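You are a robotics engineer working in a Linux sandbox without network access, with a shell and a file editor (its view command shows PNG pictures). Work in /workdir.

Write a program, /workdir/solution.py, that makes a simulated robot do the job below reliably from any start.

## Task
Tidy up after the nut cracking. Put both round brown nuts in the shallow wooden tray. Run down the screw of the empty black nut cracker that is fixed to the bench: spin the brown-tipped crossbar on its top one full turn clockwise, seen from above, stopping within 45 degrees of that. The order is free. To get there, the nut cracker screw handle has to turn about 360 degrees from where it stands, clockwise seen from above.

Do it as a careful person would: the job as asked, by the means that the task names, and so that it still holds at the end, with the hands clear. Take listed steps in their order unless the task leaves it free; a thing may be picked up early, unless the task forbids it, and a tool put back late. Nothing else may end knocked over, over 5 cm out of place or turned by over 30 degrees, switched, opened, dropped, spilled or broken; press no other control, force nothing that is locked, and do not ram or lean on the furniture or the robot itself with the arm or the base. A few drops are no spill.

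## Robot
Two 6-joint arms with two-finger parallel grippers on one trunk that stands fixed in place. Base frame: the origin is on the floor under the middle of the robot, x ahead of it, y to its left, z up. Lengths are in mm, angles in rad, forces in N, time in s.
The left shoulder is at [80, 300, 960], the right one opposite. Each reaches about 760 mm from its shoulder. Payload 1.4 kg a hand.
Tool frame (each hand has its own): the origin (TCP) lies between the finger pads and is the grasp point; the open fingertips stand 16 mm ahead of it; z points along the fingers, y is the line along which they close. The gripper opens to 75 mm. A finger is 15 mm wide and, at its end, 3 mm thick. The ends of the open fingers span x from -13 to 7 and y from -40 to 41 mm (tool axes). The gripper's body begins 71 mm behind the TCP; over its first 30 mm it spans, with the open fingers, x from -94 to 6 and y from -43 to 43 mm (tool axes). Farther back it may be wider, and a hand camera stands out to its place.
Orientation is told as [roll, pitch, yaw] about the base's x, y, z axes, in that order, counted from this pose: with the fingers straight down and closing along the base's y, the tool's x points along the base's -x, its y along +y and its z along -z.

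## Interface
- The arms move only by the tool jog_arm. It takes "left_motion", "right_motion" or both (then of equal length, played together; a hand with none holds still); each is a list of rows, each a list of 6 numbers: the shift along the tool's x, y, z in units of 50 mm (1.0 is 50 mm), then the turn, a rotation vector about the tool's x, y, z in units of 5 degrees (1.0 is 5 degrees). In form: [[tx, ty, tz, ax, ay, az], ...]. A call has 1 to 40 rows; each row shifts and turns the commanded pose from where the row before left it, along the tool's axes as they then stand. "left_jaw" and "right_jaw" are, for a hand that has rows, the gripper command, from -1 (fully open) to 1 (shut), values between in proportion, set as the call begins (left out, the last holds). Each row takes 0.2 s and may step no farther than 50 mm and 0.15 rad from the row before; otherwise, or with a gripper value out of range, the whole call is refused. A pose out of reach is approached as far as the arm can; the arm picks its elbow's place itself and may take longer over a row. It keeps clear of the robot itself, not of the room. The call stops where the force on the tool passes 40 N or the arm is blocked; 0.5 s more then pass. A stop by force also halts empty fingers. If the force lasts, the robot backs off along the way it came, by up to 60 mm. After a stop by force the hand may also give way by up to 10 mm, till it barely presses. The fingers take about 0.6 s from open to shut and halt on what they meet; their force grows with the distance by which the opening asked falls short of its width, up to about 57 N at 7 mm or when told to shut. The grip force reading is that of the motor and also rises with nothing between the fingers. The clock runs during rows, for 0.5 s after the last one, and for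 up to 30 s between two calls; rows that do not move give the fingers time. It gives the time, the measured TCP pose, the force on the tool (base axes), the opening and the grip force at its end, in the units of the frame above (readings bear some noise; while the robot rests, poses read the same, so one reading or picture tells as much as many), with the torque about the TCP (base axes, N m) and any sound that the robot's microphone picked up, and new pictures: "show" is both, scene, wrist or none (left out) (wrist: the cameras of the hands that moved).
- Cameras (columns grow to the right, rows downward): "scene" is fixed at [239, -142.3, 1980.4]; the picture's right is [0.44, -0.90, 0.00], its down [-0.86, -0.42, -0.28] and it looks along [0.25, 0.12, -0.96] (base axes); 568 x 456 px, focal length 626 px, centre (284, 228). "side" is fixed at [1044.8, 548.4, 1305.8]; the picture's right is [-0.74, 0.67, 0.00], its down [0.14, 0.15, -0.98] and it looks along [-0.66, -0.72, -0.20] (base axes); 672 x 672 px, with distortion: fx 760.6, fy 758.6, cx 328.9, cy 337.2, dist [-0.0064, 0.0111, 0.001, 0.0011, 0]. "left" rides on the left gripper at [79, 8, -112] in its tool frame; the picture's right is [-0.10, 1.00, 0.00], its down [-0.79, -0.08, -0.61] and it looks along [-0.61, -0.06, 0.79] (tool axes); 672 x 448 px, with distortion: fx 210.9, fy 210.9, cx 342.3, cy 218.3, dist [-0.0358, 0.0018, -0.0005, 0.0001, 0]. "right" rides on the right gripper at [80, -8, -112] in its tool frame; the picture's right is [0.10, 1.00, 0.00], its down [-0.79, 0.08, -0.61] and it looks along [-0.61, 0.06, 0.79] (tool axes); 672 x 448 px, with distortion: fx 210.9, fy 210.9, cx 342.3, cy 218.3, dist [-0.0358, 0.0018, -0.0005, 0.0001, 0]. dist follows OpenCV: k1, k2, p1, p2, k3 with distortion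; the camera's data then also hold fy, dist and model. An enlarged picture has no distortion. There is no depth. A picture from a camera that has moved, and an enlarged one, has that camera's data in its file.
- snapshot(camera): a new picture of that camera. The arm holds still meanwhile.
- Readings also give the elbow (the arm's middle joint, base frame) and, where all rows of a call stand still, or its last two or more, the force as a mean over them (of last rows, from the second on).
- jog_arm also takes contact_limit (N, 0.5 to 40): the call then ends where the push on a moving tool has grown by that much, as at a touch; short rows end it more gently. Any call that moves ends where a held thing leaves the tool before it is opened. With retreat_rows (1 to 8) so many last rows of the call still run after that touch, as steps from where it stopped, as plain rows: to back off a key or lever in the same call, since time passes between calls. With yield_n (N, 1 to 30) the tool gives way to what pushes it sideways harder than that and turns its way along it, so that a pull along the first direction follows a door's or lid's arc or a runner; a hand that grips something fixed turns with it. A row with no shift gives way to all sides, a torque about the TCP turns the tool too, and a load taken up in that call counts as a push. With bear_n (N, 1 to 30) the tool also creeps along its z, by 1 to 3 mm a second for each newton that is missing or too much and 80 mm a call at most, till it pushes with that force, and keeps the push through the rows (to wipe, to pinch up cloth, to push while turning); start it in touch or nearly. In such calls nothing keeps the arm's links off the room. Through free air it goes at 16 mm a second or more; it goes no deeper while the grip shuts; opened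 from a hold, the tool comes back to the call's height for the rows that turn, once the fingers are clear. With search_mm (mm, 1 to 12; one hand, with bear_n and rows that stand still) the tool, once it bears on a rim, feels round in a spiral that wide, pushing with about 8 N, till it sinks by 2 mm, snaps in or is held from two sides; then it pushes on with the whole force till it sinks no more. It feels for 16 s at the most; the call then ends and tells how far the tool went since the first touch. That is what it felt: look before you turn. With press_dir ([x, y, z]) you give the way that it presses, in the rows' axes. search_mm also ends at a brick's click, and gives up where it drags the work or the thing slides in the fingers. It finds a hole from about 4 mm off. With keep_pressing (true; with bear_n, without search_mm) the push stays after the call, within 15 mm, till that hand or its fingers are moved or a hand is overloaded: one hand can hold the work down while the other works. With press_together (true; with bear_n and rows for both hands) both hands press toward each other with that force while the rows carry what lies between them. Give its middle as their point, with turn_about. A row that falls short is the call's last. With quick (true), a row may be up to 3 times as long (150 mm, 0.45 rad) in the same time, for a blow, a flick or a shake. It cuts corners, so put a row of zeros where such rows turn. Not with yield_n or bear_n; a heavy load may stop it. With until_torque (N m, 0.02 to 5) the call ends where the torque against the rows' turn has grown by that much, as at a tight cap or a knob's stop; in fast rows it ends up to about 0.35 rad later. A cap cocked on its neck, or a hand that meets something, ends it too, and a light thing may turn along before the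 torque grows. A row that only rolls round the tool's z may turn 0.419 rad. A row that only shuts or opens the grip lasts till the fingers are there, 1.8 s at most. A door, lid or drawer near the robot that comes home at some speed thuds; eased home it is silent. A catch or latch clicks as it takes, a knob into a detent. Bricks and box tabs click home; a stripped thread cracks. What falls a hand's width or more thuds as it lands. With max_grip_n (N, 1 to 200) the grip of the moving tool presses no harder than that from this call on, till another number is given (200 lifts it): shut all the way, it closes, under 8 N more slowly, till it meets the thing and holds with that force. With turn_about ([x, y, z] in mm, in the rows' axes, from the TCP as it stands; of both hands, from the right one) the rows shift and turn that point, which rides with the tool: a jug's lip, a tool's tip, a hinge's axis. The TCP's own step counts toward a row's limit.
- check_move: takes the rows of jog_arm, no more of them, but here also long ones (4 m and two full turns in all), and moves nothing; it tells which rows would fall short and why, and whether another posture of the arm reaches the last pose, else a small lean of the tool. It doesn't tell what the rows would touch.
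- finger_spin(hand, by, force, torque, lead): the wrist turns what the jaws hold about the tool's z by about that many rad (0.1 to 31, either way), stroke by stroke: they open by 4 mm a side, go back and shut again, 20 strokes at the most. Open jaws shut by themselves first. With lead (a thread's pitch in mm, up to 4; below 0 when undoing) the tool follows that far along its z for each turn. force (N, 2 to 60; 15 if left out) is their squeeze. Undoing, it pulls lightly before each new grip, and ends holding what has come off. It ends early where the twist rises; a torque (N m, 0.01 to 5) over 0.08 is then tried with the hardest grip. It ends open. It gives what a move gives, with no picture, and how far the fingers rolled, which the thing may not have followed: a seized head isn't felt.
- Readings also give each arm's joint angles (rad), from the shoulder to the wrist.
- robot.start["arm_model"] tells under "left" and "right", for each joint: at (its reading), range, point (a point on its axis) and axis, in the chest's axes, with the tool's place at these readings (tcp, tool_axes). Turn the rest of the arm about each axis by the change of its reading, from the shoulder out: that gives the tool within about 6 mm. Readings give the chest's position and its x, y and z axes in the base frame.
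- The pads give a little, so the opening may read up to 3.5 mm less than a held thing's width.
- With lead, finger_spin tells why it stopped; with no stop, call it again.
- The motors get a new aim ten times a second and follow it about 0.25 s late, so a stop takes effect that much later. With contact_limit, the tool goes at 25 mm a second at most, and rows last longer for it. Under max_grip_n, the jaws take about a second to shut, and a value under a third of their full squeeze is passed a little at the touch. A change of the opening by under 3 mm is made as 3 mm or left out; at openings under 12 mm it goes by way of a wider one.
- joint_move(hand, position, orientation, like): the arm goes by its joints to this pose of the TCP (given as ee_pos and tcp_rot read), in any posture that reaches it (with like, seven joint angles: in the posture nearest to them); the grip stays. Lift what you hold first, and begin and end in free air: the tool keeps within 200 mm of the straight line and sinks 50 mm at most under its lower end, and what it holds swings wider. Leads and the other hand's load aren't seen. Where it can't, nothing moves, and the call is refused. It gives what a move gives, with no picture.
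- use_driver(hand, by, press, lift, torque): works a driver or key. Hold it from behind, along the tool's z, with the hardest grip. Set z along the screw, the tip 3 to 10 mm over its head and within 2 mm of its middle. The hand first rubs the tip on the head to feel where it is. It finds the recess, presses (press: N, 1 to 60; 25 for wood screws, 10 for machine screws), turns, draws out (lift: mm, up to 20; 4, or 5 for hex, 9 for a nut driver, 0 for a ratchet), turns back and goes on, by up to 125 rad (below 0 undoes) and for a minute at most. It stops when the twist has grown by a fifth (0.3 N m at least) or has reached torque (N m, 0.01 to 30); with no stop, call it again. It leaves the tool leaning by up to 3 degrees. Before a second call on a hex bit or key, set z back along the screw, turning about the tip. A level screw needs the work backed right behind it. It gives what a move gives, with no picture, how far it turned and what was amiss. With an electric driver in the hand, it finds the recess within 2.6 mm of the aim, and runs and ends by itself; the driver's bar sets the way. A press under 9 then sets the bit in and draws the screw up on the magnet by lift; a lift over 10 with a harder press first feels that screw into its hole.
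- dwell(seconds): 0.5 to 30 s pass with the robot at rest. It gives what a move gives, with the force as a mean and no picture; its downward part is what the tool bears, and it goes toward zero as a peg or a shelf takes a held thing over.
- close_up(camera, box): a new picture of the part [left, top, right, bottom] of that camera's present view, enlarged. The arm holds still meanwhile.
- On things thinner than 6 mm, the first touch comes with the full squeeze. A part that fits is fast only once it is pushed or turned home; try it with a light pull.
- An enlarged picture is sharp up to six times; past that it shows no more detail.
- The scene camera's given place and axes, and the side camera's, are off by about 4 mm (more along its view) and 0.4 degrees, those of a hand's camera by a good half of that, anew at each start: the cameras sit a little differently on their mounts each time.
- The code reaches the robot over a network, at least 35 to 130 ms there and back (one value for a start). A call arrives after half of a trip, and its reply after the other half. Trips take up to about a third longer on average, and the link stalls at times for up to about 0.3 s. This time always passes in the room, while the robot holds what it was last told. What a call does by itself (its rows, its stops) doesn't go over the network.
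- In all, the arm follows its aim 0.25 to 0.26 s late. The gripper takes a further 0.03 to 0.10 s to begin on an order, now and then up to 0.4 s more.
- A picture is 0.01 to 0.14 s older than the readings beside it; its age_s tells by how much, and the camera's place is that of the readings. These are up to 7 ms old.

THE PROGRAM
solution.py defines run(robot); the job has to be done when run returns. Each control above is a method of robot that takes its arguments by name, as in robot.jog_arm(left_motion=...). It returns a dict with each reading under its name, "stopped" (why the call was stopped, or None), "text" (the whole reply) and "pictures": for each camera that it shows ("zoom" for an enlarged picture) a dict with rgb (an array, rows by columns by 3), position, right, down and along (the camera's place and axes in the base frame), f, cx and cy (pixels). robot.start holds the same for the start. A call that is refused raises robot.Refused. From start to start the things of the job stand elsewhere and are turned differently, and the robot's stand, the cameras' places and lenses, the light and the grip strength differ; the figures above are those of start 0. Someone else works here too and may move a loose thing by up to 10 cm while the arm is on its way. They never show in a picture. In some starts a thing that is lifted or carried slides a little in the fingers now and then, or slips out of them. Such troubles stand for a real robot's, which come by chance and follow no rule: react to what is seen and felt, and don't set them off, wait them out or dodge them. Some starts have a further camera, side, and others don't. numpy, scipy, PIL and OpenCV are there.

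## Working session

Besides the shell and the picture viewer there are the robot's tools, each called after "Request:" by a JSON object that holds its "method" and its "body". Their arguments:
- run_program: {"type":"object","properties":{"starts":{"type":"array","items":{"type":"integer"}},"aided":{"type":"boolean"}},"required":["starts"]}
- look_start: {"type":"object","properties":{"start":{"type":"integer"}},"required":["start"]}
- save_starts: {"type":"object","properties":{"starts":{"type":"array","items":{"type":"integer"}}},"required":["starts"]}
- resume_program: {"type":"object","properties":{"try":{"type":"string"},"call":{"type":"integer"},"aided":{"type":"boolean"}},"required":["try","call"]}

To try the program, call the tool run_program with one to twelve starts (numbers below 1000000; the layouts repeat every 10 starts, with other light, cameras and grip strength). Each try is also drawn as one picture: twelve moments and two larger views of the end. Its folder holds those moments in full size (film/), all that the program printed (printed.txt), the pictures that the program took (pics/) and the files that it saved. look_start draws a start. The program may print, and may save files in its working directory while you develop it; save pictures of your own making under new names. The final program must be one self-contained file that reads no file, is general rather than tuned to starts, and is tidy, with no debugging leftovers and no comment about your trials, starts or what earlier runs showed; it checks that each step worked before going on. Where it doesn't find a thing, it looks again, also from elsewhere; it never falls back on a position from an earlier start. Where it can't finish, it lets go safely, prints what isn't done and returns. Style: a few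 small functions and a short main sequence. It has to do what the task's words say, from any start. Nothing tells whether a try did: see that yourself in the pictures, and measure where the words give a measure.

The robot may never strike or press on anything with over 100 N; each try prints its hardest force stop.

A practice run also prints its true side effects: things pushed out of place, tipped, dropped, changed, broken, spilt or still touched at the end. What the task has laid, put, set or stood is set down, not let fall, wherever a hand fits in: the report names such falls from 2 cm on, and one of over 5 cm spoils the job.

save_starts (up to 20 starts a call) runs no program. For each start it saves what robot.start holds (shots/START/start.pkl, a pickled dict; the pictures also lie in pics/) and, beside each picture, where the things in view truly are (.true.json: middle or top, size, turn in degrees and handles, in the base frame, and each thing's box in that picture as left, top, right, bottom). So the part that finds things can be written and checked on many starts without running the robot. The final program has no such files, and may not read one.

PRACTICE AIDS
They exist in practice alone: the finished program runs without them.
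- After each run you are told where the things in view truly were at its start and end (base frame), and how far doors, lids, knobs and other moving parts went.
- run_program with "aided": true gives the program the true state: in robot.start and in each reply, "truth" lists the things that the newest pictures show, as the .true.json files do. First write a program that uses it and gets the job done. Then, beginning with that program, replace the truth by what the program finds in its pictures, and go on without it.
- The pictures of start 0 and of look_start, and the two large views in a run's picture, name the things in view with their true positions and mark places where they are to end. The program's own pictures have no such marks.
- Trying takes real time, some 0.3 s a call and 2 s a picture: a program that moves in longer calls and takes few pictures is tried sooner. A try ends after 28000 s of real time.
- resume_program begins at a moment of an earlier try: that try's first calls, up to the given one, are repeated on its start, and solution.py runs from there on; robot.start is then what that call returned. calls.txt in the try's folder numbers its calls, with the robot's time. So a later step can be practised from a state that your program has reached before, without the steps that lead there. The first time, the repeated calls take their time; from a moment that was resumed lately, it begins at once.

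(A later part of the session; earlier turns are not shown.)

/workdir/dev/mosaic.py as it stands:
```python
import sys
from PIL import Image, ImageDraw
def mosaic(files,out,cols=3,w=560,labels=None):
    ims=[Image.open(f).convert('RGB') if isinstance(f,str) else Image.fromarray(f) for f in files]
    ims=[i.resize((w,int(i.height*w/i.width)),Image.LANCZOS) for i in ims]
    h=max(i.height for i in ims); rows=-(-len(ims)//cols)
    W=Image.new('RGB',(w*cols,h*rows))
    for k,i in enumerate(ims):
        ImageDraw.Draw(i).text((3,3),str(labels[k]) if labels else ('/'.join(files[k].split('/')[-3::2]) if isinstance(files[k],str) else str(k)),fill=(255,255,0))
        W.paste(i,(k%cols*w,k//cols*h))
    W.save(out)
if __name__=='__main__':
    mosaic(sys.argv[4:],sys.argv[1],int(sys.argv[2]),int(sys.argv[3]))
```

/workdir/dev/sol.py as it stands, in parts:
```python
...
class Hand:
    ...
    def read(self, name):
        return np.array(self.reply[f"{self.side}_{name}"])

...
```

Request:
{"method": "run_program", "body": {"starts": [103,104,105,106,101]}}

```text
start 103: the program ran to its end; ended at 518 s after 444 calls; force stops 7, the hardest at 52 N; side effects: none; picture: runs/011_start103/film.png
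truly, at the start (base frame, mm): macadamia nut middle [369.0, 291.0, 891.0], turned 141.0 degrees; nut tray middle [475.0, 503.0, 892.0], turned -66.0 degrees; macadamia nut middle [437.0, 255.0, 891.0], turned -136.0 degrees; nut cracker screw handle middle [500.0, 350.0, 1035.0], turned to 45.0 degrees (shut 0.0, open 900.0); inverter mute button middle [676.0, -315.0, 785.0], slid to -0.0 (shut 0.0, open 3.0); inverter power switch middle [675.0, -260.0, 784.0], turned to 24.0 degrees (shut 0.0, open 24.0); nut cracker screw foot middle [500.0, 350.0, 947.0], slid to 1.0 (shut -1.0, open 21.0); rechargeable battery middle [450.0, 671.0, 887.0], turned -95.0 degrees; rechargeable battery middle [450.0, 711.0, 887.0], turned -82.0 degrees; rechargeable battery middle [450.0, 751.0, 887.0], turned -96.0 degrees; wind-up lantern switch middle [594.0, 550.0, 920.0], slid to -0.0 (shut 0.0, open 3.0); meter enter key middle [746.0, -254.0, 1071.0], slid to -0.0 (shut 0.0, open 3.0); meter zero key middle [746.0, -220.0, 1071.0], slid to -0.0 (shut 0.0, open 3.0); meter clear key middle [746.0, -186.0, 1071.0], slid to -0.0 (shut 0.0, open 3.0); meter nine key middle [746.0, -254.0, 1104.0], slid to -0.0 (shut 0.0, open 3.0); wind-up lantern crank middle [650.0, 464.0, 990.0], turned to -0.0 degrees (shut 0.0, open 360.0)
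truly, at the end (base frame, mm): macadamia nut middle [470.0, 516.0, 895.0], turned 167.0 degrees; nut tray middle [474.0, 502.0, 892.0], turned -66.0 degrees; macadamia nut middle [493.0, 485.0, 895.0], turned -176.0 degrees; nut cracker screw handle middle [500.0, 350.0, 1035.0], turned to 399.5 degrees (shut 0.0, open 900.0); nut cracker screw foot middle [500.0, 350.0, 939.0], slid to 8.9 (shut -1.0, open 21.0); wind-up lantern crank middle [650.0, 464.0, 990.0], turned to -0.0 degrees (shut 0.0, open 360.0); wind-up lantern switch middle [594.0, 550.0, 920.0], slid to -0.0 (shut 0.0, open 3.0); rechargeable battery middle [450.0, 671.0, 887.0], turned -95.0 degrees; inverter mute button middle [676.0, -315.0, 785.0], slid to -0.0 (shut 0.0, open 3.0); inverter power switch middle [675.0, -260.0, 784.0], turned to 24.0 degrees (shut 0.0, open 24.0)
truly, parts that move: nut cracker screw handle turns from 0 (shut) to 900 (open) degrees: 45 at the start, 45 to 399.5 on the way, 399.5 at the end; inverter mute button slides from 0 (shut) to 3 (open) mm: -0 at the start, -0 to -0 on the way, -0 at the end; inverter power switch turns from 0 (shut) to 24 (open) degrees: 24 at the start, 24 to 24 on the way, 24 at the end; nut cracker screw foot slides from -1 (shut) to 21 (open) mm: 1 at the start, 1 to 8.9 on the way, 8.9 at the end; wind-up lantern switch slides from 0 (shut) to 3 (open) mm: -0 at the start, -0 to -0 on the way, -0 at the end; meter enter key slides from 0 (shut) to 3 (open) mm: -0 at the start, -0 to -0 on the way, -0 at the end; meter zero key slides from 0 (shut) to 3 (open) mm: -0 at the start, -0 to -0 on the way, -0 at the end; meter clear key slides from 0 (shut) to 3 (open) mm: -0 at the start, -0 to -0 on the way, -0 at the end
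Trying again: the left hand was held up (stopped in row 3 (left hand): the force on the tool passed its limit at 40 N (the readings are from after the stop); the commanded pose is now the measured one)
Trying again: the left hand was held up (stopped in row 2 (left hand): the force on the tool passed its limit at 44 N (the readings are from after the stop); the commanded pose is now the measured one)
Trying again: the left hand was held up (stopped in row 2 (left hand): the force on the tool passed its limit at 40 N (the readings are from after the stop); the commanded pose is now the measured one)
Trying again: the left hand was held up (stopped in row 2 (left hand): the force on the tool passed its limit at 42 N (the readings are from after the stop); the commanded pose is now the measured one)
Trying again: the left hand was held up (stopped in row 2 (left hand): the force on the tool passed its limit at 44 N (the readings are from after the stop); the commanded pose is now the measured one)
Trying again: the left hand was held up (stopped in row 2 (left hand): the force on the tool passed its limit at 42 N (the readings are from after the stop); the commanded pose is now the measured one)

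start 104: the program ran to its end; ended at 316 s after 229 calls; force stops 0; side effects: none; picture: runs/011_start104/film.png
truly, at the start (base frame, mm): macadamia nut middle [469.0, -20.0, 891.0], turned 133.0 degrees; nut tray middle [651.0, 0.0, 892.0], turned -15.0 degrees; macadamia nut middle [475.0, -186.0, 891.0], turned -94.0 degrees; nut cracker screw handle middle [566.0, -141.0, 1035.0], turned to 45.0 degrees (shut 0.0, open 900.0); nut cracker screw foot middle [566.0, -141.0, 947.0], slid to 1.0 (shut -1.0, open 21.0); inverter power switch middle [258.0, -696.0, 784.0], turned to 24.0 degrees (shut 0.0, open 24.0); meter clear key middle [361.0, -695.0, 1071.0], slid to -0.0 (shut 0.0, open 3.0)
truly, at the end (base frame, mm): macadamia nut middle [652.0, -8.0, 895.0], turned 142.0 degrees; nut tray middle [650.0, -1.0, 892.0], turned -15.0 degrees; macadamia nut middle [622.0, 4.0, 895.0], turned -81.0 degrees; nut cracker screw handle middle [566.0, -141.0, 1035.0], turned to 404.9 degrees (shut 0.0, open 900.0); nut cracker screw foot middle [566.0, -141.0, 939.0], slid to 9.0 (shut -1.0, open 21.0); meter clear key middle [361.0, -695.0, 1071.0], slid to -0.0 (shut 0.0, open 3.0); meter seven key middle [361.0, -695.0, 1104.0], slid to -0.0 (shut 0.0, open 3.0); meter four key middle [361.0, -695.0, 1137.0], slid to -0.0 (shut 0.0, open 3.0); meter zero key middle [337.0, -719.0, 1071.0], slid to -0.0 (shut 0.0, open 3.0); meter eight key middle [337.0, -719.0, 1104.0], slid to -0.0 (shut 0.0, open 3.0); meter five key middle [337.0, -719.0, 1137.0], slid to -0.0 (shut 0.0, open 3.0); meter enter key middle [313.0, -743.0, 1071.0], slid to -0.0 (shut 0.0, open 3.0); meter nine key middle [313.0, -743.0, 1104.0], slid to -0.0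 (shut 0.0, open 3.0)
truly, parts that move: nut cracker screw handle turns from 0 (shut) to 900 (open) degrees: 45 at the start, 45 to 404.9 on the way, 404.9 at the end; nut cracker screw foot slides from -1 (shut) to 21 (open) mm: 1 at the start, 1 to 9 on the way, 9 at the end; inverter power switch turns from 0 (shut) to 24 (open) degrees: 24 at the start, 24 to 24 on the way, 24 at the end; meter clear key slides from 0 (shut) to 3 (open) mm: -0 at the start, -0 to -0 on the way, -0 at the end; meter seven key slides from 0 (shut) to 3 (open) mm: -0 at the start, -0 to -0 on the way, -0 at the end; meter zero key slides from 0 (shut) to 3 (open) mm: -0 at the start, -0 to -0 on the way, -0 at the end; meter four key slides from 0 (shut) to 3 (open) mm: -0 at the start, -0 to -0 on the way, -0 at the end; meter eight key slides from 0 (shut) to 3 (open) mm: -0 at the start, -0 to -0 on the way, -0 at the end

start 105: the program ran to its end; ended at 932 s after 665 calls; force stops 0; side effects: none; picture: runs/011_start105/film.png
truly, at the start (base frame, mm): macadamia nut middle [563.0, -144.0, 891.0], turned -13.0 degrees; nut tray middle [684.0, -42.0, 892.0], turned -50.0 degrees; macadamia nut middle [502.0, -74.0, 891.0], turned -5.0 degrees; nut cracker screw handle middle [636.0, -212.0, 1035.0], turned to 45.0 degrees (shut 0.0, open 900.0); nut cracker screw foot middle [636.0, -212.0, 947.0], slid to 1.0 (shut -1.0, open 21.0)
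truly, at the end (base frame, mm): macadamia nut middle [560.0, -142.0, 891.0], turned -1.0 degrees; nut tray middle [681.0, -45.0, 892.0], turned -48.0 degrees; macadamia nut middle [502.0, -74.0, 891.0], turned -5.0 degrees; nut cracker screw handle middle [636.0, -212.0, 1035.0], turned to 406.3 degrees (shut 0.0, open 900.0); nut cracker screw foot middle [636.0, -212.0, 939.0], slid to 9.0 (shut -1.0, open 21.0)
truly, parts that move: nut cracker screw handle turns from 0 (shut) to 900 (open) degrees: 45 at the start, 45 to 406.3 on the way, 406.3 at the end; nut cracker screw foot slides from -1 (shut) to 21 (open) mm: 1 at the start, 1 to 9 on the way, 9 at the end; wind-up lantern crank turns from 0 (shut) to 360 (open) degrees: -0 at the start, -0 to -0 on the way, -0 at the end; wind-up lantern switch slides from 0 (shut) to 3 (open) mm: -0 at the start, -0 to -0 on the way, -0 at the end; bottom right spares cabinet drawer slides from 0 (shut) to 125 (open) mm: 0 at the start, 0 to 0 on the way, 0 at the end; bottom third spares cabinet drawer slides from 0 (shut) to 125 (open) mm: 0 at the start, 0 to 0 on the way, 0 at the end; bottom second spares cabinet drawer slides from 0 (shut) to 125 (open) mm: 0 at the start, 0 to 0 on the way, 0 at the end; third right spares cabinet drawer slides from 0 (shut) to 125 (open) mm: 0 at the start, 0 to 0 on the way, 0 at the end
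Trying again: the tray is not where it was seen
Trying again: the tray is not where it was seen
Trying again: the tray is not where it was seen
Trying again: the tray is not where it was seen
Trying again: the tray is not where it was seen
Trying again: the tray is not where it was seen
Trying again: the tray is not where it was seen
Trying again: the tray is not where it was seen
Trying again: the tray is not where it was seen
Trying again: the tray is not where it was seen
Trying again: the tray is not where it was seen
Trying again: the tray is not where it was seen
Not done: putting both nuts in the tray (too many tries).

start 106: the program ran to its end; ended at 388 s after 275 calls; force stops 0; side effects: none; picture: runs/011_start106/film.png
truly, at the start (base frame, mm): macadamia nut middle [606.0, 2.0, 891.0], turned 38.0 degrees; nut tray middle [597.0, 256.0, 892.0], turned -59.0 degrees; macadamia nut middle [572.0, -150.0, 891.0], turned -2.0 degrees; nut cracker screw handle middle [700.0, -100.0, 1035.0], turned to 45.0 degrees (shut 0.0, open 900.0); rechargeable battery middle [650.0, 394.0, 887.0], turned -95.0 degrees; rechargeable battery middle [650.0, 434.0, 887.0], turned -82.0 degrees; rechargeable battery middle [650.0, 474.0, 887.0], turned -96.0 degrees; empty drink can middle [570.0, 560.0, 937.0], turned 166.0 degrees; nut cracker screw foot middle [700.0, -100.0, 947.0], slid to 1.0 (shut -1.0, open 21.0); empty drink can middle [670.0, 550.0, 937.0], turned -112.0 degrees; battery charger middle [820.0, 300.0, 895.0], turned -90.0 degrees; wind-up lantern switch middle [794.0, 100.0, 920.0], slid to -0.0 (shut 0.0, open 3.0)
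truly, at the end (base frame, mm): macadamia nut middle [624.0, 234.0, 895.0], turned 61.0 degrees; nut tray middle [597.0, 256.0, 892.0], turned -59.0 degrees; macadamia nut middle [594.0, 269.0, 895.0], turned 29.0 degrees; nut cracker screw handle middle [700.0, -100.0, 1035.0], turned to 407.9 degrees (shut 0.0, open 900.0); empty drink can middle [570.0, 560.0, 937.0], turned 166.0 degrees; rechargeable battery middle [650.0, 394.0, 887.0], turned -95.0 degrees; rechargeable battery middle [650.0, 434.0, 887.0], turned -82.0 degrees; rechargeable battery middle [650.0, 474.0, 887.0], turned -96.0 degrees
truly, parts that move: nut cracker screw handle turns from 0 (shut) to 900 (open) degrees: 45 at the start, 45 to 407.9 on the way, 407.9 at the end; nut cracker screw foot slides from -1 (shut) to 21 (open) mm: 1 at the start, 1 to 9.1 on the way, 9.1 at the end; wind-up lantern switch slides from 0 (shut) to 3 (open) mm: -0 at the start, -0 to -0 on the way, -0 at the end; wind-up lantern crank turns from 0 (shut) to 360 (open) degrees: -0 at the start, -0 to -0 on the way, -0 at the end; bottom third spares cabinet drawer slides from 0 (shut) to 125 (open) mm: 0 at the start, 0 to 0 on the way, 0 at the end; bottom second spares cabinet drawer slides from 0 (shut) to 125 (open) mm: 0 at the start, 0 to 0 on the way, 0 at the end; bottom right spares cabinet drawer slides from 0 (shut) to 125 (open) mm: 0 at the start, 0 to 0 on the way, 0 at the end; bottom left spares cabinet drawer slides from 0 (shut) to 125 (open) mm: 0 at the start, 0 to 0 on the way, 0 at the end

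start 101: the program ran to its end; ended at 405 s after 287 calls; force stops 0; side effects: none; picture: runs/011_start101/film.png
truly, at the start (base frame, mm): macadamia nut middle [631.0, -9.0, 891.0], turned 95.0 degrees; nut tray middle [683.0, 137.0, 892.0], turned -2.0 degrees; macadamia nut middle [585.0, -105.0, 891.0], turned 159.0 degrees; nut cracker screw handle middle [700.0, 0.0, 1035.0], turned to 45.0 degrees (shut 0.0, open 900.0); rechargeable battery middle [650.0, 404.0, 887.0], turned -95.0 degrees; rechargeable battery middle [650.0, 444.0, 887.0], turned -82.0 degrees; rechargeable battery middle [650.0, 484.0, 887.0], turned -96.0 degrees; empty drink can middle [570.0, 660.0, 937.0], turned 166.0 degrees; wind-up lantern switch middle [794.0, 200.0, 920.0], slid to -0.0 (shut 0.0, open 3.0); nut cracker screw foot middle [700.0, 0.0, 947.0], slid to 1.0 (shut -1.0, open 21.0); battery charger middle [820.0, 400.0, 895.0], turned -90.0 degrees; empty drink can middle [670.0, 650.0, 937.0], turned -112.0 degrees
truly, at the end (base frame, mm): macadamia nut middle [709.0, 127.0, 895.0], turned 82.0 degrees; nut tray middle [683.0, 134.0, 892.0], turned -2.0 degrees; macadamia nut middle [667.0, 130.0, 895.0], turned -169.0 degrees; nut cracker screw handle middle [700.0, 0.0, 1035.0], turned to 408.8 degrees (shut 0.0, open 900.0); rechargeable battery middle [650.0, 404.0, 887.0], turned -95.0 degrees; rechargeable battery middle [650.0, 444.0, 887.0], turned -82.0 degrees; rechargeable battery middle [650.0, 484.0, 887.0], turned -96.0 degrees
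truly, parts that move: nut cracker screw handle turns from 0 (shut) to 900 (open) degrees: 45 at the start, 45 to 408.8 on the way, 408.8 at the end; wind-up lantern switch slides from 0 (shut) to 3 (open) mm: -0 at the start, -0 to -0 on the way, -0 at the end; nut cracker screw foot slides from -1 (shut) to 21 (open) mm: 1 at the start, 1 to 9.1 on the way, 9.1 at the end; wind-up lantern crank turns from 0 (shut) to 360 (open) degrees: -0 at the start, -0 to -0 on the way, -0 at the end; bottom left spares cabinet drawer slides from 0 (shut) to 125 (open) mm: 0 at the start, 0 to 0 on the way, 0 at the end; bottom second spares cabinet drawer slides from 0 (shut) to 125 (open) mm: 0 at the start, 0 to 0 on the way, 0 at the end; bottom third spares cabinet drawer slides from 0 (shut) to 125 (open) mm: 0 at the start, 0 to 0 on the way, 0 at the end; bottom right spares cabinet drawer slides from 0 (shut) to 125 (open) mm: 0 at the start, 0 to 0 on the way, 0 at the end
```

```bash
cd /workdir; grep -h "corr\|SURVEY\|FIT tray" runs/011_start105/log.txt | cut -c1-200 | head -24; for s in 101 103 104 106; do echo == $s; grep -h "corr\|FIT tray" runs/011_start$s/log.txt | tr '\n' ';'; echo; done; ls runs/011_start105 runs/011_start105/pics | head -60
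```

```text
 FIT tray_match 1.0 [685.2 -45.4 905. ] 130.0
SURVEY (array([ 639., -216., 1034.]), 0.0, 314.0, array([685.2, -45.4, 905. ]), 130.0, [array([ 561.4, -145.9,  891.5]), array([500.8, -76.5, 891.5])])
 corr -0.01 n 8119
 FIT tray_match 1.0 [685.8 -46.2 905. ] 130.0
SURVEY (array([ 639., -216., 1034.]), 0.0, 314.0, array([685.8, -46.2, 905. ]), 130.0, [array([ 559.5, -142.9,  891.5]), array([500.8, -76.5, 891.5])])
 corr 0.01 n 7772
 FIT tray_match 1.0 [683.7 -45.3 905. ] 130.0
SURVEY (array([ 639., -216., 1034.]), 0.0, 314.0, array([683.7, -45.3, 905. ]), 130.0, [array([ 560.5, -142.9,  891.5]), array([500.8, -76.5, 891.5])])
 corr -0.06 n 8226
 FIT tray_match 1.0 [683.7 -45.3 905. ] 130.0
SURVEY (array([ 639., -216., 1034.]), 0.0, 314.0, array([683.7, -45.3, 905. ]), 130.0, [array([ 560. , -142. ,  891.5]), array([500.8, -76.5, 891.5])])
 corr 0.05 n 7911
 FIT tray_match 1.0 [683.7 -45.3 905. ] 130.0
SURVEY (array([ 639., -216., 1034.]), 0.0, 314.0, array([683.7, -45.3, 905. ]), 130.0, [array([ 560. , -143. ,  891.5]), array([500.7, -76.4, 891.5])])
 corr -0.04 n 7649
 FIT tray_match 1.0 [683.7 -45.3 905. ] 130.0
SURVEY (array([ 639., -216., 1034.]), 0.0, 314.0, array([683.7, -45.3, 905. ]), 130.0, [array([ 561.5, -142.4,  891.5]), array([500.8, -76.9, 891.5])])
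 corr 0.03 n 7892
 FIT tray_match 1.0 [683.7 -45.3 905. ] 130.0
SURVEY (array([ 639., -216., 1034.]), 0.0, 314.0, array([683.7, -45.3, 905. ]), 130.0, [array([ 560.1, -142.5,  891.5]), array([500.8, -76.5, 891.5])])
 corr 0.06 n 7883
 FIT tray_match 0.99 [683.7 -45.3 905. ] 130.0
SURVEY (array([ 639., -216., 1034.]), 0.0, 314.0, array([683.7, -45.3, 905. ]), 130.0, [array([ 558.5, -143.1,  891.5]), array([500.8, -76.5, 891.5])])
 corr 0.04 n 7769
== 101
 FIT tray_match 0.96 [689.8 136.7 905. ] 176.0; corr 0.96 n 9164; FIT tray_match 0.97 [689.  135.9 905. ] 178.0; corr 0.96 n 14944; FIT tray_match 0.97 [689.  135.9 905. ] 178.0; corr 0.94 n 8374; FIT tray_match 0.95 [688.9 132.9 905. ] 178.0;
== 103
 FIT tray_match 0.56 [489.9 498.2 905. ] 114.0; FIT tray_match 0.56 [490.3 497.3 905. ] 114.0; FIT tray_match 0.56 [489.4 496.9 905. ] 114.0; FIT tray_match 0.57 [490.3 497.3 905. ] 114.0; FIT tray_match 0.57 [490.3 497.3 905. ] 114.0; FIT tray_match 0.57 [490.3 497.3 905. ] 114.0; FIT tray_match 0.55 [490.3 497.3 905. ] 114.0; FIT tray_match 0.53 [489.4 496.9 905. ] 114.0; FIT tray_match 0.97 [476.3 504.2 905. ] 114.0; corr 0.97 n 9787; FIT tray_match 0.54 [488.5 496.5 905. ] 114.0; FIT tray_match 0.53 [502.5 197.8 905. ] 90.0; FIT tray_match 0.98 [475.8 502.9 905. ] 114.0; corr 0.97 n 9181; FIT tray_match 0.54 [498.5 197.8 905. ] 90.0; FIT tray_match 0.54 [498.5 197.8 905. ] 90.0; FIT tray_match 0.98 [478.5 504.1 905. ] 114.0;
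== 104
 FIT tray_match 1.0 [655.    4.6 905. ] 164.0; corr 0.92 n 2493; FIT tray_match 1.0 [655.    4.6 905. ] 164.0; corr 0.96 n 4193; FIT tray_match 1.0 [655.1   3.  905. ] 166.0;
== 106
 FIT tray_match 0.98 [600.  260.1 905. ] 120.0; corr 0.94 n 6088; FIT tray_match 0.98 [600.  260.1 905. ] 120.0; corr 0.97 n 15817; FIT tray_match 0.98 [600.  260.1 905. ] 120.0; corr 0.97 n 9337; FIT tray_match 0.97 [600.  260.1 905. ] 120.0;
runs/011_start105:
calls.txt
film
film.png
log.txt
pano01_scene.pkl
pano05_scene.pkl
pano09_scene.pkl
pano13_scene.pkl
pano17_scene.pkl
pano21_scene.pkl
pano25_scene.pkl
pano29_scene.pkl
pano33_scene.pkl
pano37_scene.pkl
pano41_scene.pkl
pano45_scene.pkl
pics
printed.txt
sight02.jpg
sight03.jpg
sight04.jpg
sight06.jpg
sight07.jpg
sight08.jpg
sight10.jpg
sight11.jpg
sight12.jpg
sight14.jpg
sight15.jpg
sight16.jpg
sight18.jpg
sight19.jpg
sight20.jpg
sight22.jpg
sight23.jpg
sight24.jpg
sight26.jpg
sight27.jpg
sight28.jpg
sight30.jpg
sight31.jpg
sight32.jpg
sight34.jpg
sight35.jpg
sight36.jpg
sight38.jpg
sight39.jpg
sight40.jpg
sight42.jpg
sight43.jpg
sight44.jpg
sight46.jpg
sight47.jpg
sight48.jpg
sight49.jpg
sight50.jpg
sight51.jpg
sight52.jpg
sight53.jpg
```

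```bash
cd /workdir; grep -n "SURVEY\|stopped" runs/011_start103/log.txt | cut -c1-210; n=$(grep -n "stopped" runs/011_start103/log.txt | head -1 | cut -d: -f1); sed -n "$((n-28)),$((n+14))p" runs/011_start103/log.txt | cut -c1-140
```

```text
13:SURVEY (array([ 515.5,  349.8, 1034. ]), 45.0, 0.0, array([489.9, 498.2, 905. ]), 114.0, [array([384.2, 285.6, 891.5]), array([451.5, 251.2, 891.5])])
32:   38 l n3 [364.3 284.6 907.   -3.2  34.7] [-13.7  -1.3   8.9  -0.6  -2.3] w38.2 g0 F [-3. -0.  4.]  stopped in row 3 (left hand): the force on the tool passed its limit at 40 N (the readings are from after 
38:SURVEY (array([ 515.5,  349.8, 1034. ]), 45.0, 0.0, array([490.3, 497.3, 905. ]), 114.0, [array([384.2, 285.6, 891.5]), array([451.5, 251.2, 891.5])])
61:   67 l n2 [368.6 284.9 903.9  -3.   35.2] [-8.2 -0.7  5.3 -0.4 -1.6] w38.2 g0 F [-3.  1.  5.]  stopped in row 2 (left hand): the force on the tool passed its limit at 44 N (the readings are from after the s
67:SURVEY (array([ 515.5,  349.8, 1034. ]), 45.0, 0.0, array([489.4, 496.9, 905. ]), 114.0, [array([384.2, 285.6, 891.5]), array([451.6, 250.8, 891.5])])
88:   94 l n2 [367.7 283.3 904.5  -3.2  35. ] [-8.7 -1.8  5.7 -0.5 -1.7] w38.2 g0 F [-3. -1.  6.]  stopped in row 2 (left hand): the force on the tool passed its limit at 40 N (the readings are from after the s
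94:SURVEY (array([ 515.5,  349.8, 1034. ]), 45.0, 0.0, array([490.3, 497.3, 905. ]), 114.0, [array([384.2, 285.6, 891.5]), array([451.5, 251.2, 891.5])])
117:   124 l n2 [368.3 282.7 903.6  -3.4  35. ] [-8.4 -2.5  5.  -0.7 -1.7] w38.2 g0 F [-2.  0.  4.]  stopped in row 2 (left hand): the force on the tool passed its limit at 42 N (the readings are from after the
123:SURVEY (array([ 515.5,  349.8, 1034. ]), 45.0, 0.0, array([490.3, 497.3, 905. ]), 114.0, [array([384.2, 285.6, 891.5]), array([451.5, 251.2, 891.5])])
144:   152 l n2 [363.4 283.4 906.4  -3.3  34.4] [-12.2  -2.    7.2  -0.7  -2.2] w38.2 g1 F [-3. -0.  6.]  stopped in row 2 (left hand): the force on the tool passed its limit at 44 N (the readings are from afte
150:SURVEY (array([ 515.5,  349.8, 1034. ]), 45.0, 0.0, array([490.3, 497.3, 905. ]), 114.0, [array([384.2, 285.6, 891.5]), array([451.5, 251.2, 891.5])])
171:   179 l n2 [367.8 284.2 903.9  -3.2  35.2] [-8.6 -1.4  5.3 -0.6 -1.5] w38.2 g0 F [-4.  0.  4.]  stopped in row 2 (left hand): the force on the tool passed its limit at 42 N (the readings are from after the
185:SURVEY (array([ 515.5,  349.8, 1034. ]), 45.0, 0.0, array([476.3, 504.2, 905. ]), 114.0, [array([373.2, 291.9, 891.5]), array([439.5, 256.6, 891.5])])
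209:   225 l n4 [372.  286.3 901.1  -2.1  38. ]  w24.6 g27 F [ 1. -0. -0.]  stopped in row 1 (left hand): the force on the tool passed its limit at 52 N (the readings are from after the stop); the commanded pos
252:SURVEY (array([ 515.5,  349.8, 1034. ]), 45.0, 0.0, array([475.8, 502.9, 905. ]), 114.0, [array([473.2, 512.3, 896. ]), array([439.6, 256.6, 891.5])])
322:SURVEY (array([ 515.5,  349.8, 1034. ]), 45.0, 0.0, array([478.5, 504.1, 905. ]), 114.0, [array([473.2, 512.4, 896. ]), array([496.4, 481. , 896. ])])
  go  [ 397.4 -299.2  988.1    0.4    0.1] (10, 12)
   5 r n6 [ 396.2 -298.9  933.     0.5   -0.8] [-1.2  0.3 -7.4  0.1 -0.9] w75.0 g0 F [-2. -1. -3.]   
   7 r n5 [ 397.1 -299.1  989.7    0.5    0.3] [-0.3  0.1  1.6  0.1  0.2] w75.0 g0 F [-0.  0. -2.]   
  go [ 343.6 -299.5 1004.9    0.3   15.1] [ 290.1 -299.9 1020.1    0.    30. ] (20,)
   8 r n4 [ 343.  -299.8 1008.9    0.1   15.2] [-0.6 -0.3  4.  -0.2  0. ] w75.0 g0 F [5. 1. 3.]   
   10 r n4 [ 289.8 -299.2 1020.8    0.    30.1] [-0.3  0.7  0.7  0.   0.1] w75.0 g0 F [2. 1. 3.]   
 FIT cracker_match 1.11 [ 515.5  351.2 1034. ] 42.0
 FIT bar_match 1.17 [ 515.5  349.8 1034. ] 45.0
 FIT tray_match 0.56 [489.9 498.2 905. ] 114.0
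SURVEY (array([ 515.5,  349.8, 1034. ]), 45.0, 0.0, array([489.9, 498.2, 905. ]), 114.0, [array([384.2, 285.6, 891.5]), array([451.5, 251.2,
   26 l n4 [ 290.7  298.2 1019.8   -0.1   30.4]  w38.2 g0 F [ 1. -0.  0.]   
  go [313.3 293.  986.9  -1.3  33.7] [335.9 287.7 954.   -2.6  37. ] (20, 6)
   29 l n6 [335.7 289.8 956.5  -2.3  37.2] [-0.2  2.1  2.5  0.2  0.2] w38.2 g0 F [-0. -1.  3.]   
 SIGHT2 0.80 [-16.6   0.7  -5.1] dist 196
SIGHT (True, array([-16.6,   0.7,  -5.1]))
  go  [363.  286.5 918.1  -2.6  37. ] (5, 3)
   30 l n5 [357.9 288.  938.2  -2.5  37.1] [-0.4  0.3  0.8  0.   0. ] w38.2 g0 F [-1.  0.  3.]   
   32 l n4 [362.  285.9 916.8  -2.9  37.1] [-1.  -0.6 -1.3 -0.3  0.1] w38.2 g0 F [-1.  1.  2.]   
 SIGHT3 0.80 [ 2.8  0.8 -2.3] dist 169
SIGHT (True, array([-13.8,   1.5,  -7.3]))
  go  [378.  285.8 898.1  -2.6  37. ] (5, 3)
   34 l n6 [372.5 284.7 901.6  -2.8  36.4] [-5.5 -1.1  3.5 -0.2 -0.6] w38.2 g0 F [-10.   1.   9.]   
   35 l n2 [372.7 285.2 901.4  -2.6  36.2] [-4.  -0.3  2.5  0.  -0.6] w38.0 g0 F [-14.   2.  12.]   
   36 l n2 [373.1 285.6 901.   -2.7  35.9] [-3.6 -0.1  2.1 -0.1 -0.9] w38.0 g0 F [-13.   1.  16.]   
   36 l n2 [372.8 285.  898.6  -2.8  35.5] [-4.  -0.8 -0.2 -0.2 -1.3] w38.0 g0 F [-16.   2.  19.]   
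 SIGHT4 0.88 [ 4.8  0.6 -5.1] dist 155
SIGHT (True, array([ -8.9,   2. , -12.4]))
  go  [378.  285.8 898.1  -2.6  37. ] (5, 3)
   38 l n3 [364.3 284.6 907.   -3.2  34.7] [-13.7  -1.3   8.9  -0.6  -2.3] w38.2 g0 F [-3. -0.  4.]  stopped in row 3 (left hand): the force
  go  [355.8 285.1 949.3  -3.2  34.7] (10, 12)
   40 l n5 [358.2 285.6 940.3  -2.8  35.1] [ 2.4  0.5 -9.   0.4  0.4] w38.2 g0 F [ 0.  2. -3.]   
  go [324.2 292.8 980.2  -1.4  32.6] [ 290.1  300.1 1020.1    0.    30. ] (20,)
   42 l n6 [ 292.1  299.  1021.6   -0.3   30.2] [ 2.  -1.1  1.5 -0.3  0.2] w38.2 g0 F [-0. -2. -4.]   
 FIT tray_match 0.56 [490.3 497.3 905. ] 114.0
SURVEY (array([ 515.5,  349.8, 1034. ]), 45.0, 0.0, array([490.3, 497.3, 905. ]), 114.0, [array([384.2, 285.6, 891.5]), array([451.5, 251.2,
   52 l n4 [ 291.5  299.6 1021.9   -0.1   30.2]  w38.2 g0 F [ 1. -2. -2.]   
  go [313.7 293.7 987.9  -1.3  33.6] [335.9 287.7 954.   -2.6  37. ] (20, 6)
   54 l n6 [336.  288.1 960.2  -2.6  37.4] [ 0.1  0.3  6.2 -0.   0.4] w38.2 g0 F [3. 2. 3.]   
   56 l n2 [334.7 288.7 953.8  -2.4  36.8] [-1.2  0.9 -1.8  0.2 -0.3] w38.2 g0 F [1. 1. 2.]   
 SIGHT6 0.80 [-7.4 -0.7  7. ] dist 197
SIGHT (True, array([-16.4,   1.3,  -5.4]))
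  go  [363.  286.5 918.1  -2.6  37. ] (5, 3)
   57 l n4 [352.7 288.3 934.3  -2.5  37.2] [ 0.1  0.3  1.9 -0.   0.3] w38.2 g0 F [-1.  1.  1.]   
```

```bash
cd /workdir; ls runs/011_start103/pics | head -20; ls runs/011_start103/film; ls runs/011_start105/pics | head -16; python3 dev/mosaic.py /tmp/m.png 5 260 runs/011_start103/sight0[2-4].jpg runs/011_start103/sight3[0-9].jpg runs/010_start3/sight0[2-4].jpg; sed -n 186,215p runs/011_start103/log.txt | cut -c1-120; sed -n 253,275p runs/011_start103/log.txt | cut -c1-120
```

```text
000_left.json
000_left.png
000_right.json
000_right.png
000_scene.json
000_scene.png
000_side.json
000_side.png
008_zoom.json
008_zoom.png
009_zoom.json
009_zoom.png
010_zoom.json
010_zoom.png
011_zoom.json
011_zoom.png
012_zoom.json
012_zoom.png
013_zoom.json
013_zoom.png
00_0s.png
01_32s.png
02_64s.png
03_88s.png
04_115s.png
05_147s.png
06_189s.png
07_234s.png
08_291s.png
09_342s.png
10_425s.png
11_518s.png
000_left.json
000_left.png
000_right.json
000_right.png
000_scene.json
000_scene.png
000_side.json
000_side.png
011_zoom.json
011_zoom.png
012_zoom.json
012_zoom.png
013_zoom.json
013_zoom.png
014_zoom.json
014_zoom.png
   208 l n4 [ 205.6  469.5 1018.5    0.1   30. ]  w38.2 g0 F [ 1. -2. -1.]   
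  go [265.3 381.3 986.3  -0.7  33.5] [324.9 293.2 954.   -1.5  37. ] (20, 6)
   210 l n6 [265.4 381.3 988.9  -1.3  33.4] [ 0.1 -0.1  2.7 -0.5 -0.1] w38.2 g0 F [1. 5. 3.]   
   212 l n6 [326.5 294.9 954.4  -1.4  37.3] [1.6 1.7 0.4 0.1 0.3] w38.2 g0 F [2. 2. 3.]   
 SIGHT28 0.81 [ 4.3 -7.4  4.2] dist 207
SIGHT (True, array([-5.4, -4.9, -5.1]))
  go  [352.  292.5 918.1  -1.5  37. ] (5, 3)
   214 l n5 [338.7 296.2 932.8  -1.6  37.1] [-0.  -0.6  0.5 -0.1 -0.1] w38.2 g0 F [-1.  1.  2.]   
   215 l n4 [351.6 292.1 917.3  -1.2  36.7] [-0.3 -0.4 -0.7  0.3 -0.3] w38.2 g0 F [-2.  1.  0.]   
 SIGHT29 0.79 [ 2.9  0.3 -1.8] dist 169
SIGHT (True, array([-2.5, -4.6, -6.9]))
  go  [367.  292.1 898.1  -1.5  37. ] (5, 3)
   217 l n6 [364.9 292.2 901.3  -1.2  37.4] [-2.1  0.1  3.2  0.3  0.4] w38.2 g0 F [-6. -1.  6.]   
   218 l n2 [365.2 291.8 901.2  -1.8  37.2] [-1.3 -0.3  2.3 -0.3  0.1] w38.2 g0 F [-9.  1.  8.]   
   219 l n2 [365.4 292.2 901.1  -1.8  37.2] [-1.1  0.2  2.3 -0.2  0.1] w38.2 g0 F [-11.   2.  10.]   
   220 l n2 [365.5 292.3 900.6  -1.7  36.9] [-1.1  0.2  1.8 -0.1 -0.1] w38.0 g0 F [-12.   0.  14.]   
 SIGHT30 0.87 [ 2.8  1.3 -1.5] dist 149
SIGHT (True, array([ 0.2, -3.3, -8.4]))
  go  [367.  292.1 898.1  -1.5  37. ] (5, 3)
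   221 l n2 [362.6 291.1 899.8  -1.9  36. ] [-4.4 -1.   1.7 -0.4 -1. ] w38.0 g0 F [-15.   1.  17.]   
   222 l n2 [362.8 291.2 899.4  -1.7  35.9] [-3.1 -0.6  0.9 -0.2 -0.8] w38.0 g0 F [-18.   1.  20.]   
   223 l n2 [363.  291.4 899.4  -1.7  35.9] [-3.  -0.4  1.  -0.2 -0.8] w38.0 g0 F [-18.   0.  24.]   
   224 l n2 [363.1 291.  899.3  -1.7  35.9] [-2.9 -0.9  0.9 -0.2 -0.8] w38.0 g0 F [-19.   1.  26.]   
   225 l n4 [372.  286.3 901.1  -2.1  38. ]  w24.6 g27 F [ 1. -0. -0.]  stopped in row 1 (left hand): the force on the t
  go  [336.9 292.9 938.1  -1.5  37. ] (6, 8)
   227 l n5 [348.  290.5 916.2  -1.7  36.3] [-4.5  0.6 -5.5  0.  -1.1] w24.6 g27 F [-3.  1. -3.]   
   228 l n4 [335.7 292.4 936.1  -1.6  36.6] [-1.2 -0.4 -2.  -0.1 -0.4] w24.6 g27 F [ 2. -1. -1.]   
  go [330.2 298.7 937.1  13.2  36.8] [464.7 515.  938.1  28.   37. ] (7, 5)
   230 l n6 [336.  310.7 938.9  14.1  36.7] [-1.5  0.3  1.7  0.1 -0.1] w24.6 g27 F [-4. -1. -3.]   
   232 l n6 [357.9 344.7 936.8  16.7  36.7] [-1.4 -0.7 -0.5  0.3 -0.1] w24.6 g27 F [-3. -1. -2.]   
   283 l n4 [ 203.9  468.3 1018.5    0.3   29.7]  w38.4 g0 F [ 0. -2. -2.]   
  go [294.  360.8 983.    1.9  36.9] [384.1 253.3 947.6   3.5  44. ] (20, 6)
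   286 l n6 [269.6 386.7 993.8   1.   35. ] [-1.9 -1.   1.9 -0.4 -0.1] w38.4 g0 F [1. 3. 3.]   
   287 l n5 [327.4 322.7 970.8   2.3  39.8] [-0.4  2.2  1.  -0.2  0.3] w38.4 g0 F [2. 3. 4.]   
   289 l n5 [381.1 254.7 941.9   3.5  43.2] [-3.   1.4 -5.8 -0.  -0.8] w38.4 g0 F [-3.  2. -2.]   
   290 l n2 [386.  254.2 947.9   3.5  44. ] [2.7 0.5 1.7 0.  0.2] w38.4 g0 F [-2. -0. -1.]   
 SIGHT35 0.76 [-6.2  2.4 -4.3] dist 200
SIGHT (True, array([-3.2, -4.6, -6.8]))
  go  [415.3 255.2 915.3   3.5  44. ] (5, 3)
   291 l n5 [406.2 250.7 937.5   3.7  44.8] [ 1.2 -3.   5.9  0.2  0.8] w38.4 g0 F [-1. -1.  2.]   
   293 l n4 [416.3 255.  915.1   3.5  44.2] [ 1.  -0.2 -0.1  0.   0.2] w38.4 g0 F [-4. -1.  1.]   
 SIGHT36 0.80 [ 4.7  2.1 -2. ] dist 169
SIGHT (True, array([ 1.5, -2.5, -8.8]))
  go  [432.6 256.2 897.3   3.5  44. ] (5, 3)
   295 l n6 [428.9 254.3 901.8   3.1  44.2] [-3.7 -1.9  4.5 -0.4  0.2] w38.4 g0 F [-8. -1.  6.]   
   296 l n2 [431.9 254.4 901.7   3.   43.8] [ 0.2 -1.3  3.3 -0.3 -0.3] w38.4 g0 F [-8.  0.  7.]   
   297 l n2 [434.7 254.8 901.7   3.1  44.5] [ 2.3 -1.   3.3 -0.2  0.6] w38.4 g0 F [-7.  0. 10.]   
   298 l n2 [435.2 254.8 901.5   3.2  44.6] [ 2.1 -1.1  3.1 -0.2  0.4] w38.4 g0 F [-6.  0. 11.]   
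 SIGHT37 0.89 [-0.   0.5  0. ] dist 142
SIGHT (True, array([ 1.5, -2. , -8.8]))
  go  [432.6 256.2 897.3   3.5  44. ] (5, 3)
   299 l n2 [435.2 254.3 901.3   3.4  44.8] [ 2.6 -1.9  4.  -0.1  0.8] w38.4 g0 F [-8.  1. 14.]   
   300 l n2 [435.1 254.4 901.2   3.4  44.8] [ 1.8 -1.3  2.9 -0.1  0.6] w38.4 g0 F [-10.   0.  14.]   
```

View /workdir/runs/011_start103/film.png

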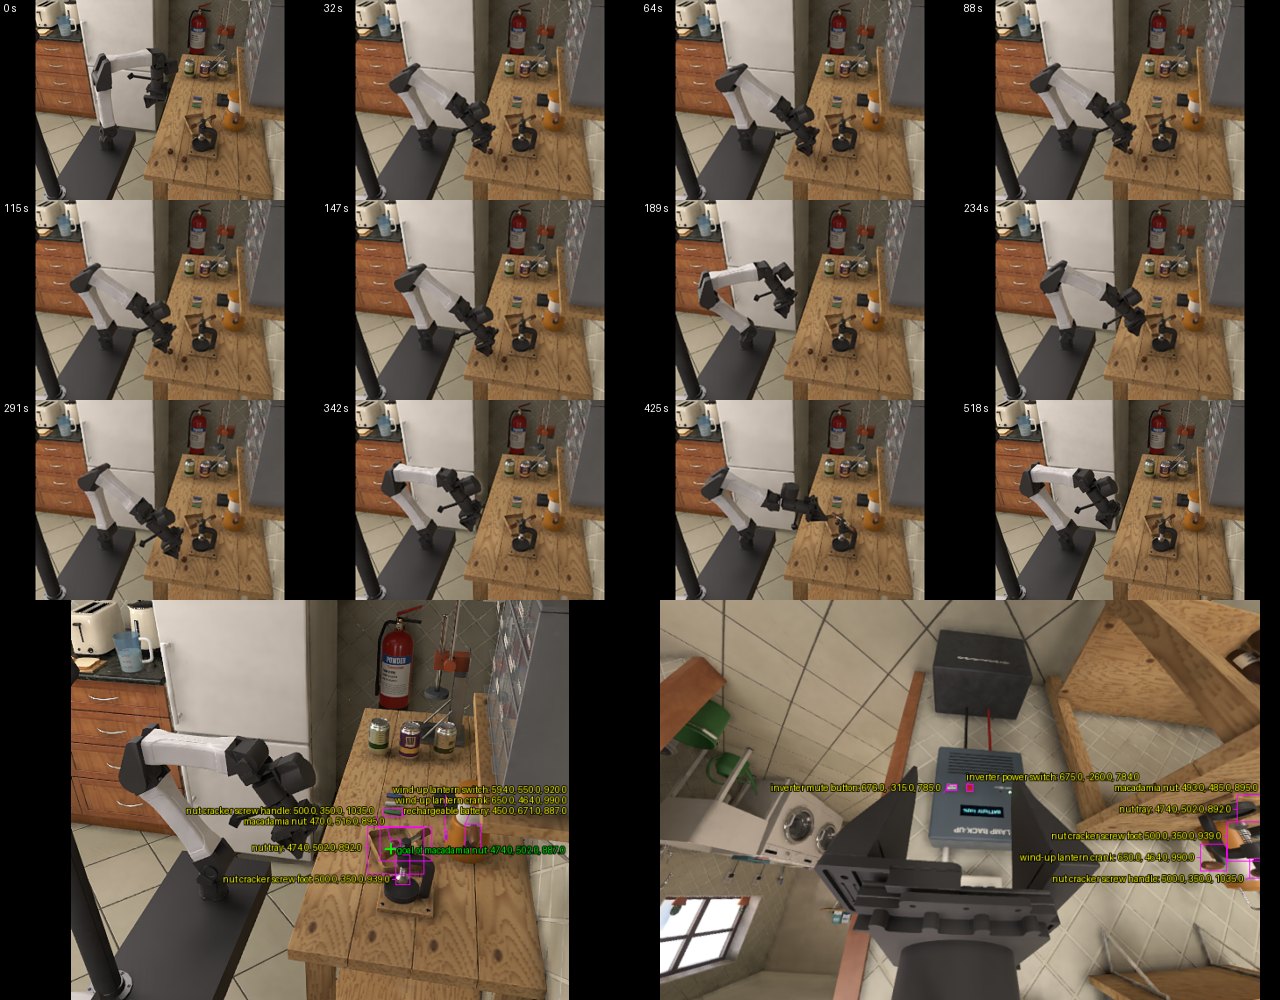

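```bash
cd /workdir; cat > dev/picks.py <<'EOF'
import sys,re,glob
for f in sys.argv[1:]:
    L=open(f+'/log.txt').read().split('\n'); print('==',f)
    seen=0
    for i,l in enumerate(L):
        if re.search(r' w2\d\.\d g',l) and i and ' n4 ' in l and not any(re.search(r' w2\d\.\d g',x) for x in L[max(0,i-4):i]):
            js=[j for j in range(i-1,max(0,i-22),-1) if re.match(r' SIGHT\d',L[j])][:2]
            mv=[x for x in L[js[1]:i] if re.match(r'   \d+ [lr] n',x)]
            print(L[js[0]].strip()[:44].ljust(44),'| moves',len(mv),'|',mv[0].split(']',1)[1].split('w')[0] if mv else '', mv[0].split('F')[1][:16] if mv else '','|',mv[-1].strip()[:108] if mv else '')
            seen+=1
            if seen>3: break
EOF
python3 dev/picks.py runs/010_* runs/011_*
```

```text
== runs/010_start0
SIGHT4 0.84 [-0.5  1.4  0.5] dist 145        | moves 2 |  [-0.2  1.4 10.1  0.3  0.8]   [-6.  6. -1.]   | 42 l n2 [ 469.  -124.1  900.   -46.    37.3] [ 0.4  0.  -0.6 -0.   0.1] w37.0 g0 F [-4.  3. -1.]
SIGHT8 0.88 [ 2.9  0.6 -0.5] dist 150        | moves 5 |  [-0.6 -0.3  1.8  0.2  0.1]   [-6. -2.  2.]   | 90 r n2 [ 509.9 -227.6  900.6    9.4   37.7] [2.6 0.1 1.9 0.1 0.5] w37.0 g0 F [ 0. -1.  4.]
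== runs/010_start3
SIGHT4 0.84 [0.1 1.  0. ] dist 145           | moves 8 |  [-0.1 -2.2  3.6 -0.2  0.2]   [-2.  0.  6.]   | 38 l n2 [363.2 283.  899.5  -3.2  37.1] [-0.  -0.8  0.7 -0.2  0.1] w37.2 g0 F [-9.  1. 20.]
== runs/010_start7
SIGHT4 0.85 [-3.4  2.5  0.2] dist 139        | moves 5 |  [ 0.7 -1.4  1.1  0.2  0.3]   [-12.   7.  -0. | 42 l n2 [627.5   1.  898.3 -27.6  47.1] [-0.7  0.6  1.   0.2 -0.2] w39.8 g0 F [ 2. -2.  1.]
SIGHT8 0.72 [ 2.2  3.6 -2. ] dist 151        | moves 6 |  [-2.1 -3.3  1.6 -0.3 -0.3]   [-4. -1. -1.]   | 94 r n2 [ 655.2 -112.8  899.4   47.5   43.5] [-0.2 -2.   1.6 -0.4 -0.3] w39.3 g0 F [ 5. -2.  6.]
SIGHT12 0.84 [-1.9  2.2  0.5] dist 141       | moves 5 |  [-0.8 -1.6  1.8  0.  -0. ]   [-8.  4. -1.]   | 151 l n2 [635.4   9.4 897.9 -27.   47.4] [-0.3 -0.3  0.8 -0.2  0.2] w38.2 g0 F [-8.  2. -2.]
== runs/011_start101
SIGHT4 0.87 [ 6.  -0.7 -1.1] dist 153        | moves 8 |  [-0.2 -2.1  3.3  0.1  0.6]   [-10.   5.  -1. | 48 l n2 [628.1 -12.  900.6  -8.4  47.7] [-0.  -2.   2.8 -0.1  0.5] w37.1 g0 F [-14.   6.   6.]
SIGHT9 0.81 [ 0.4 -1.4 -0.5] dist 146        | moves 1 |  [-0.1  1.6  0.1  0.4  0. ]   [-6. -3.  0.]   | 106 r n6 [ 582.1 -106.9  898.2   20.6   37. ] [-0.1  1.6  0.1  0.4  0. ] w37.8 g0 F [-6. -3.  0.]
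SIGHT13 0.84 [ 1.  -0.5 -1.8] dist 148       | moves 5 |  [-0.4 -0.2  2.4 -0.2  0.1]   [-9.  6. -1.]   | 165 l n2 [602.7  24.5 900.8 -27.   44.5] [ 0.4 -0.7  2.5 -0.1  0.4] w38.6 g0 F [-6.  4.  3.]
== runs/011_start103
SIGHT30 0.87 [ 2.8  1.3 -1.5] dist 149       | moves 8 |  [-2.1  0.1  3.2  0.3  0.4]   [-6. -1.  6.]   | 224 l n2 [363.1 291.  899.3  -1.7  35.9] [-2.9 -0.9  0.9 -0.2 -0.8] w38.0 g0 F [-19.   1.  26.]
SIGHT37 0.89 [-0.   0.5  0. ] dist 142       | moves 8 |  [-3.7 -1.9  4.5 -0.4  0.2]   [-8. -1.  6.]   | 302 l n2 [435.2 254.8 900.8   3.3  44.7] [ 1.9 -1.   2.6 -0.1  0.5] w38.4 g0 F [-12.  -1.  15.]
== runs/011_start104
SIGHT4 0.83 [ 3.2 -2.  -2.9] dist 150        | moves 2 |  [ 0.4 -1.3  0.1  0.3 -0.1]   [-5.  6. -2.]   | 43 l n1 [466.1 -10.3 900.2 -36.9  37. ] [-1.  -0.1  2.1  0.3  0. ] w38.2 g0 F [-6.  5.  0.]
SIGHT9 0.85 [ 5.2 -2.6 -2.5] dist 152        | moves 6 |  [-1.5  3.3  0.4  0.5 -0.1]   [-9. 12. -2.]   | 104 l n2 [ 470.7 -177.5  899.6  -29.3   47.1] [-0.1 -0.5  2.  -0.3  0. ] w37.7 g0 F [-7.  8.  2.]
== runs/011_start105
SIGHT4 0.86 [ 2.7  0.4 -1.8] dist 151        | moves 2 |  [-2.4  0.8  0.1 -0.1 -0.2]   [-4. -2.  0.]   | 42 r n2 [ 555.7 -147.5  897.9   16.9   41. ] [ 0.7  0.4  0.3 -0.2 -0. ] w37.2 g0 F [-5. -1. -0.]
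SIGHT8 0.86 [-2.3 -2.4  0. ] dist 143        | moves 4 |  [-0.9  1.7  1.1  0.1  0.2]   [-2. -1.  1.]   | 111 r n2 [ 554.4 -144.5  895.3   17.4   36.9] [ 0.6  0.2 -2.  -0.1 -0.1] w37.8 g0 F [1. 0. 0.]
SIGHT12 0.87 [ 0.2 -1.  -0.5] dist 147       | moves 1 |  [-0.6  0.2  0.9  0.2 -0.1]   [-5. -0. -1.]   | 171 r n5 [ 554.  -144.6  899.    17.6   36.9] [-0.6  0.2  0.9  0.2 -0.1] w37.8 g0 F [-5. -0. -1.]
SIGHT16 0.88 [-0.7 -2.9 -0.5] dist 145       | moves 2 |  [-5.4 -0.7 -3.7  0.  -1. ]   [-5. -2.  0.]   | 232 r n2 [ 552.9 -143.7  897.    17.5   36.6] [ 0.2  0.4 -0.2  0.  -0.1] w37.6 g0 F [-5. -1.  0.]
== runs/011_start106
SIGHT4 0.82 [ 5.9 -3.7 -3.5] dist 152        | moves 2 |  [-0.8 -1.4 -0.  -0.3 -0.1]   [-9.  6. -1.]   | 44 l n2 [601.9   7.9 898.  -28.2  41.1] [ 0.2 -0.2  0.4  0.1  0.1] w37.0 g0 F [-8.  5. -0.]
SIGHT9 0.76 [ 3.1 -1.  -1.5] dist 148        | moves 2 |  [1.  1.1 1.9 0.2 0. ]   [-8. -2. -1.]   | 96 r n1 [ 567.1 -148.5  898.9   17.1   37.1] [-0.1  0.   0.8  0.5  0.1] w37.0 g0 F [-4. -1. -2.]
SIGHT13 0.80 [-5.5  3.4  2.4] dist 137       | moves 6 |  [-1.5  0.2  2.4  0.   0.2]   [-9.  5. -1.]   | 158 l n2 [615.    2.3 896.8 -28.3  43.7] [-1.3  1.4 -0.4 -0.1 -0.5] w37.5 g0 F [-0. -1. -1.]
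```

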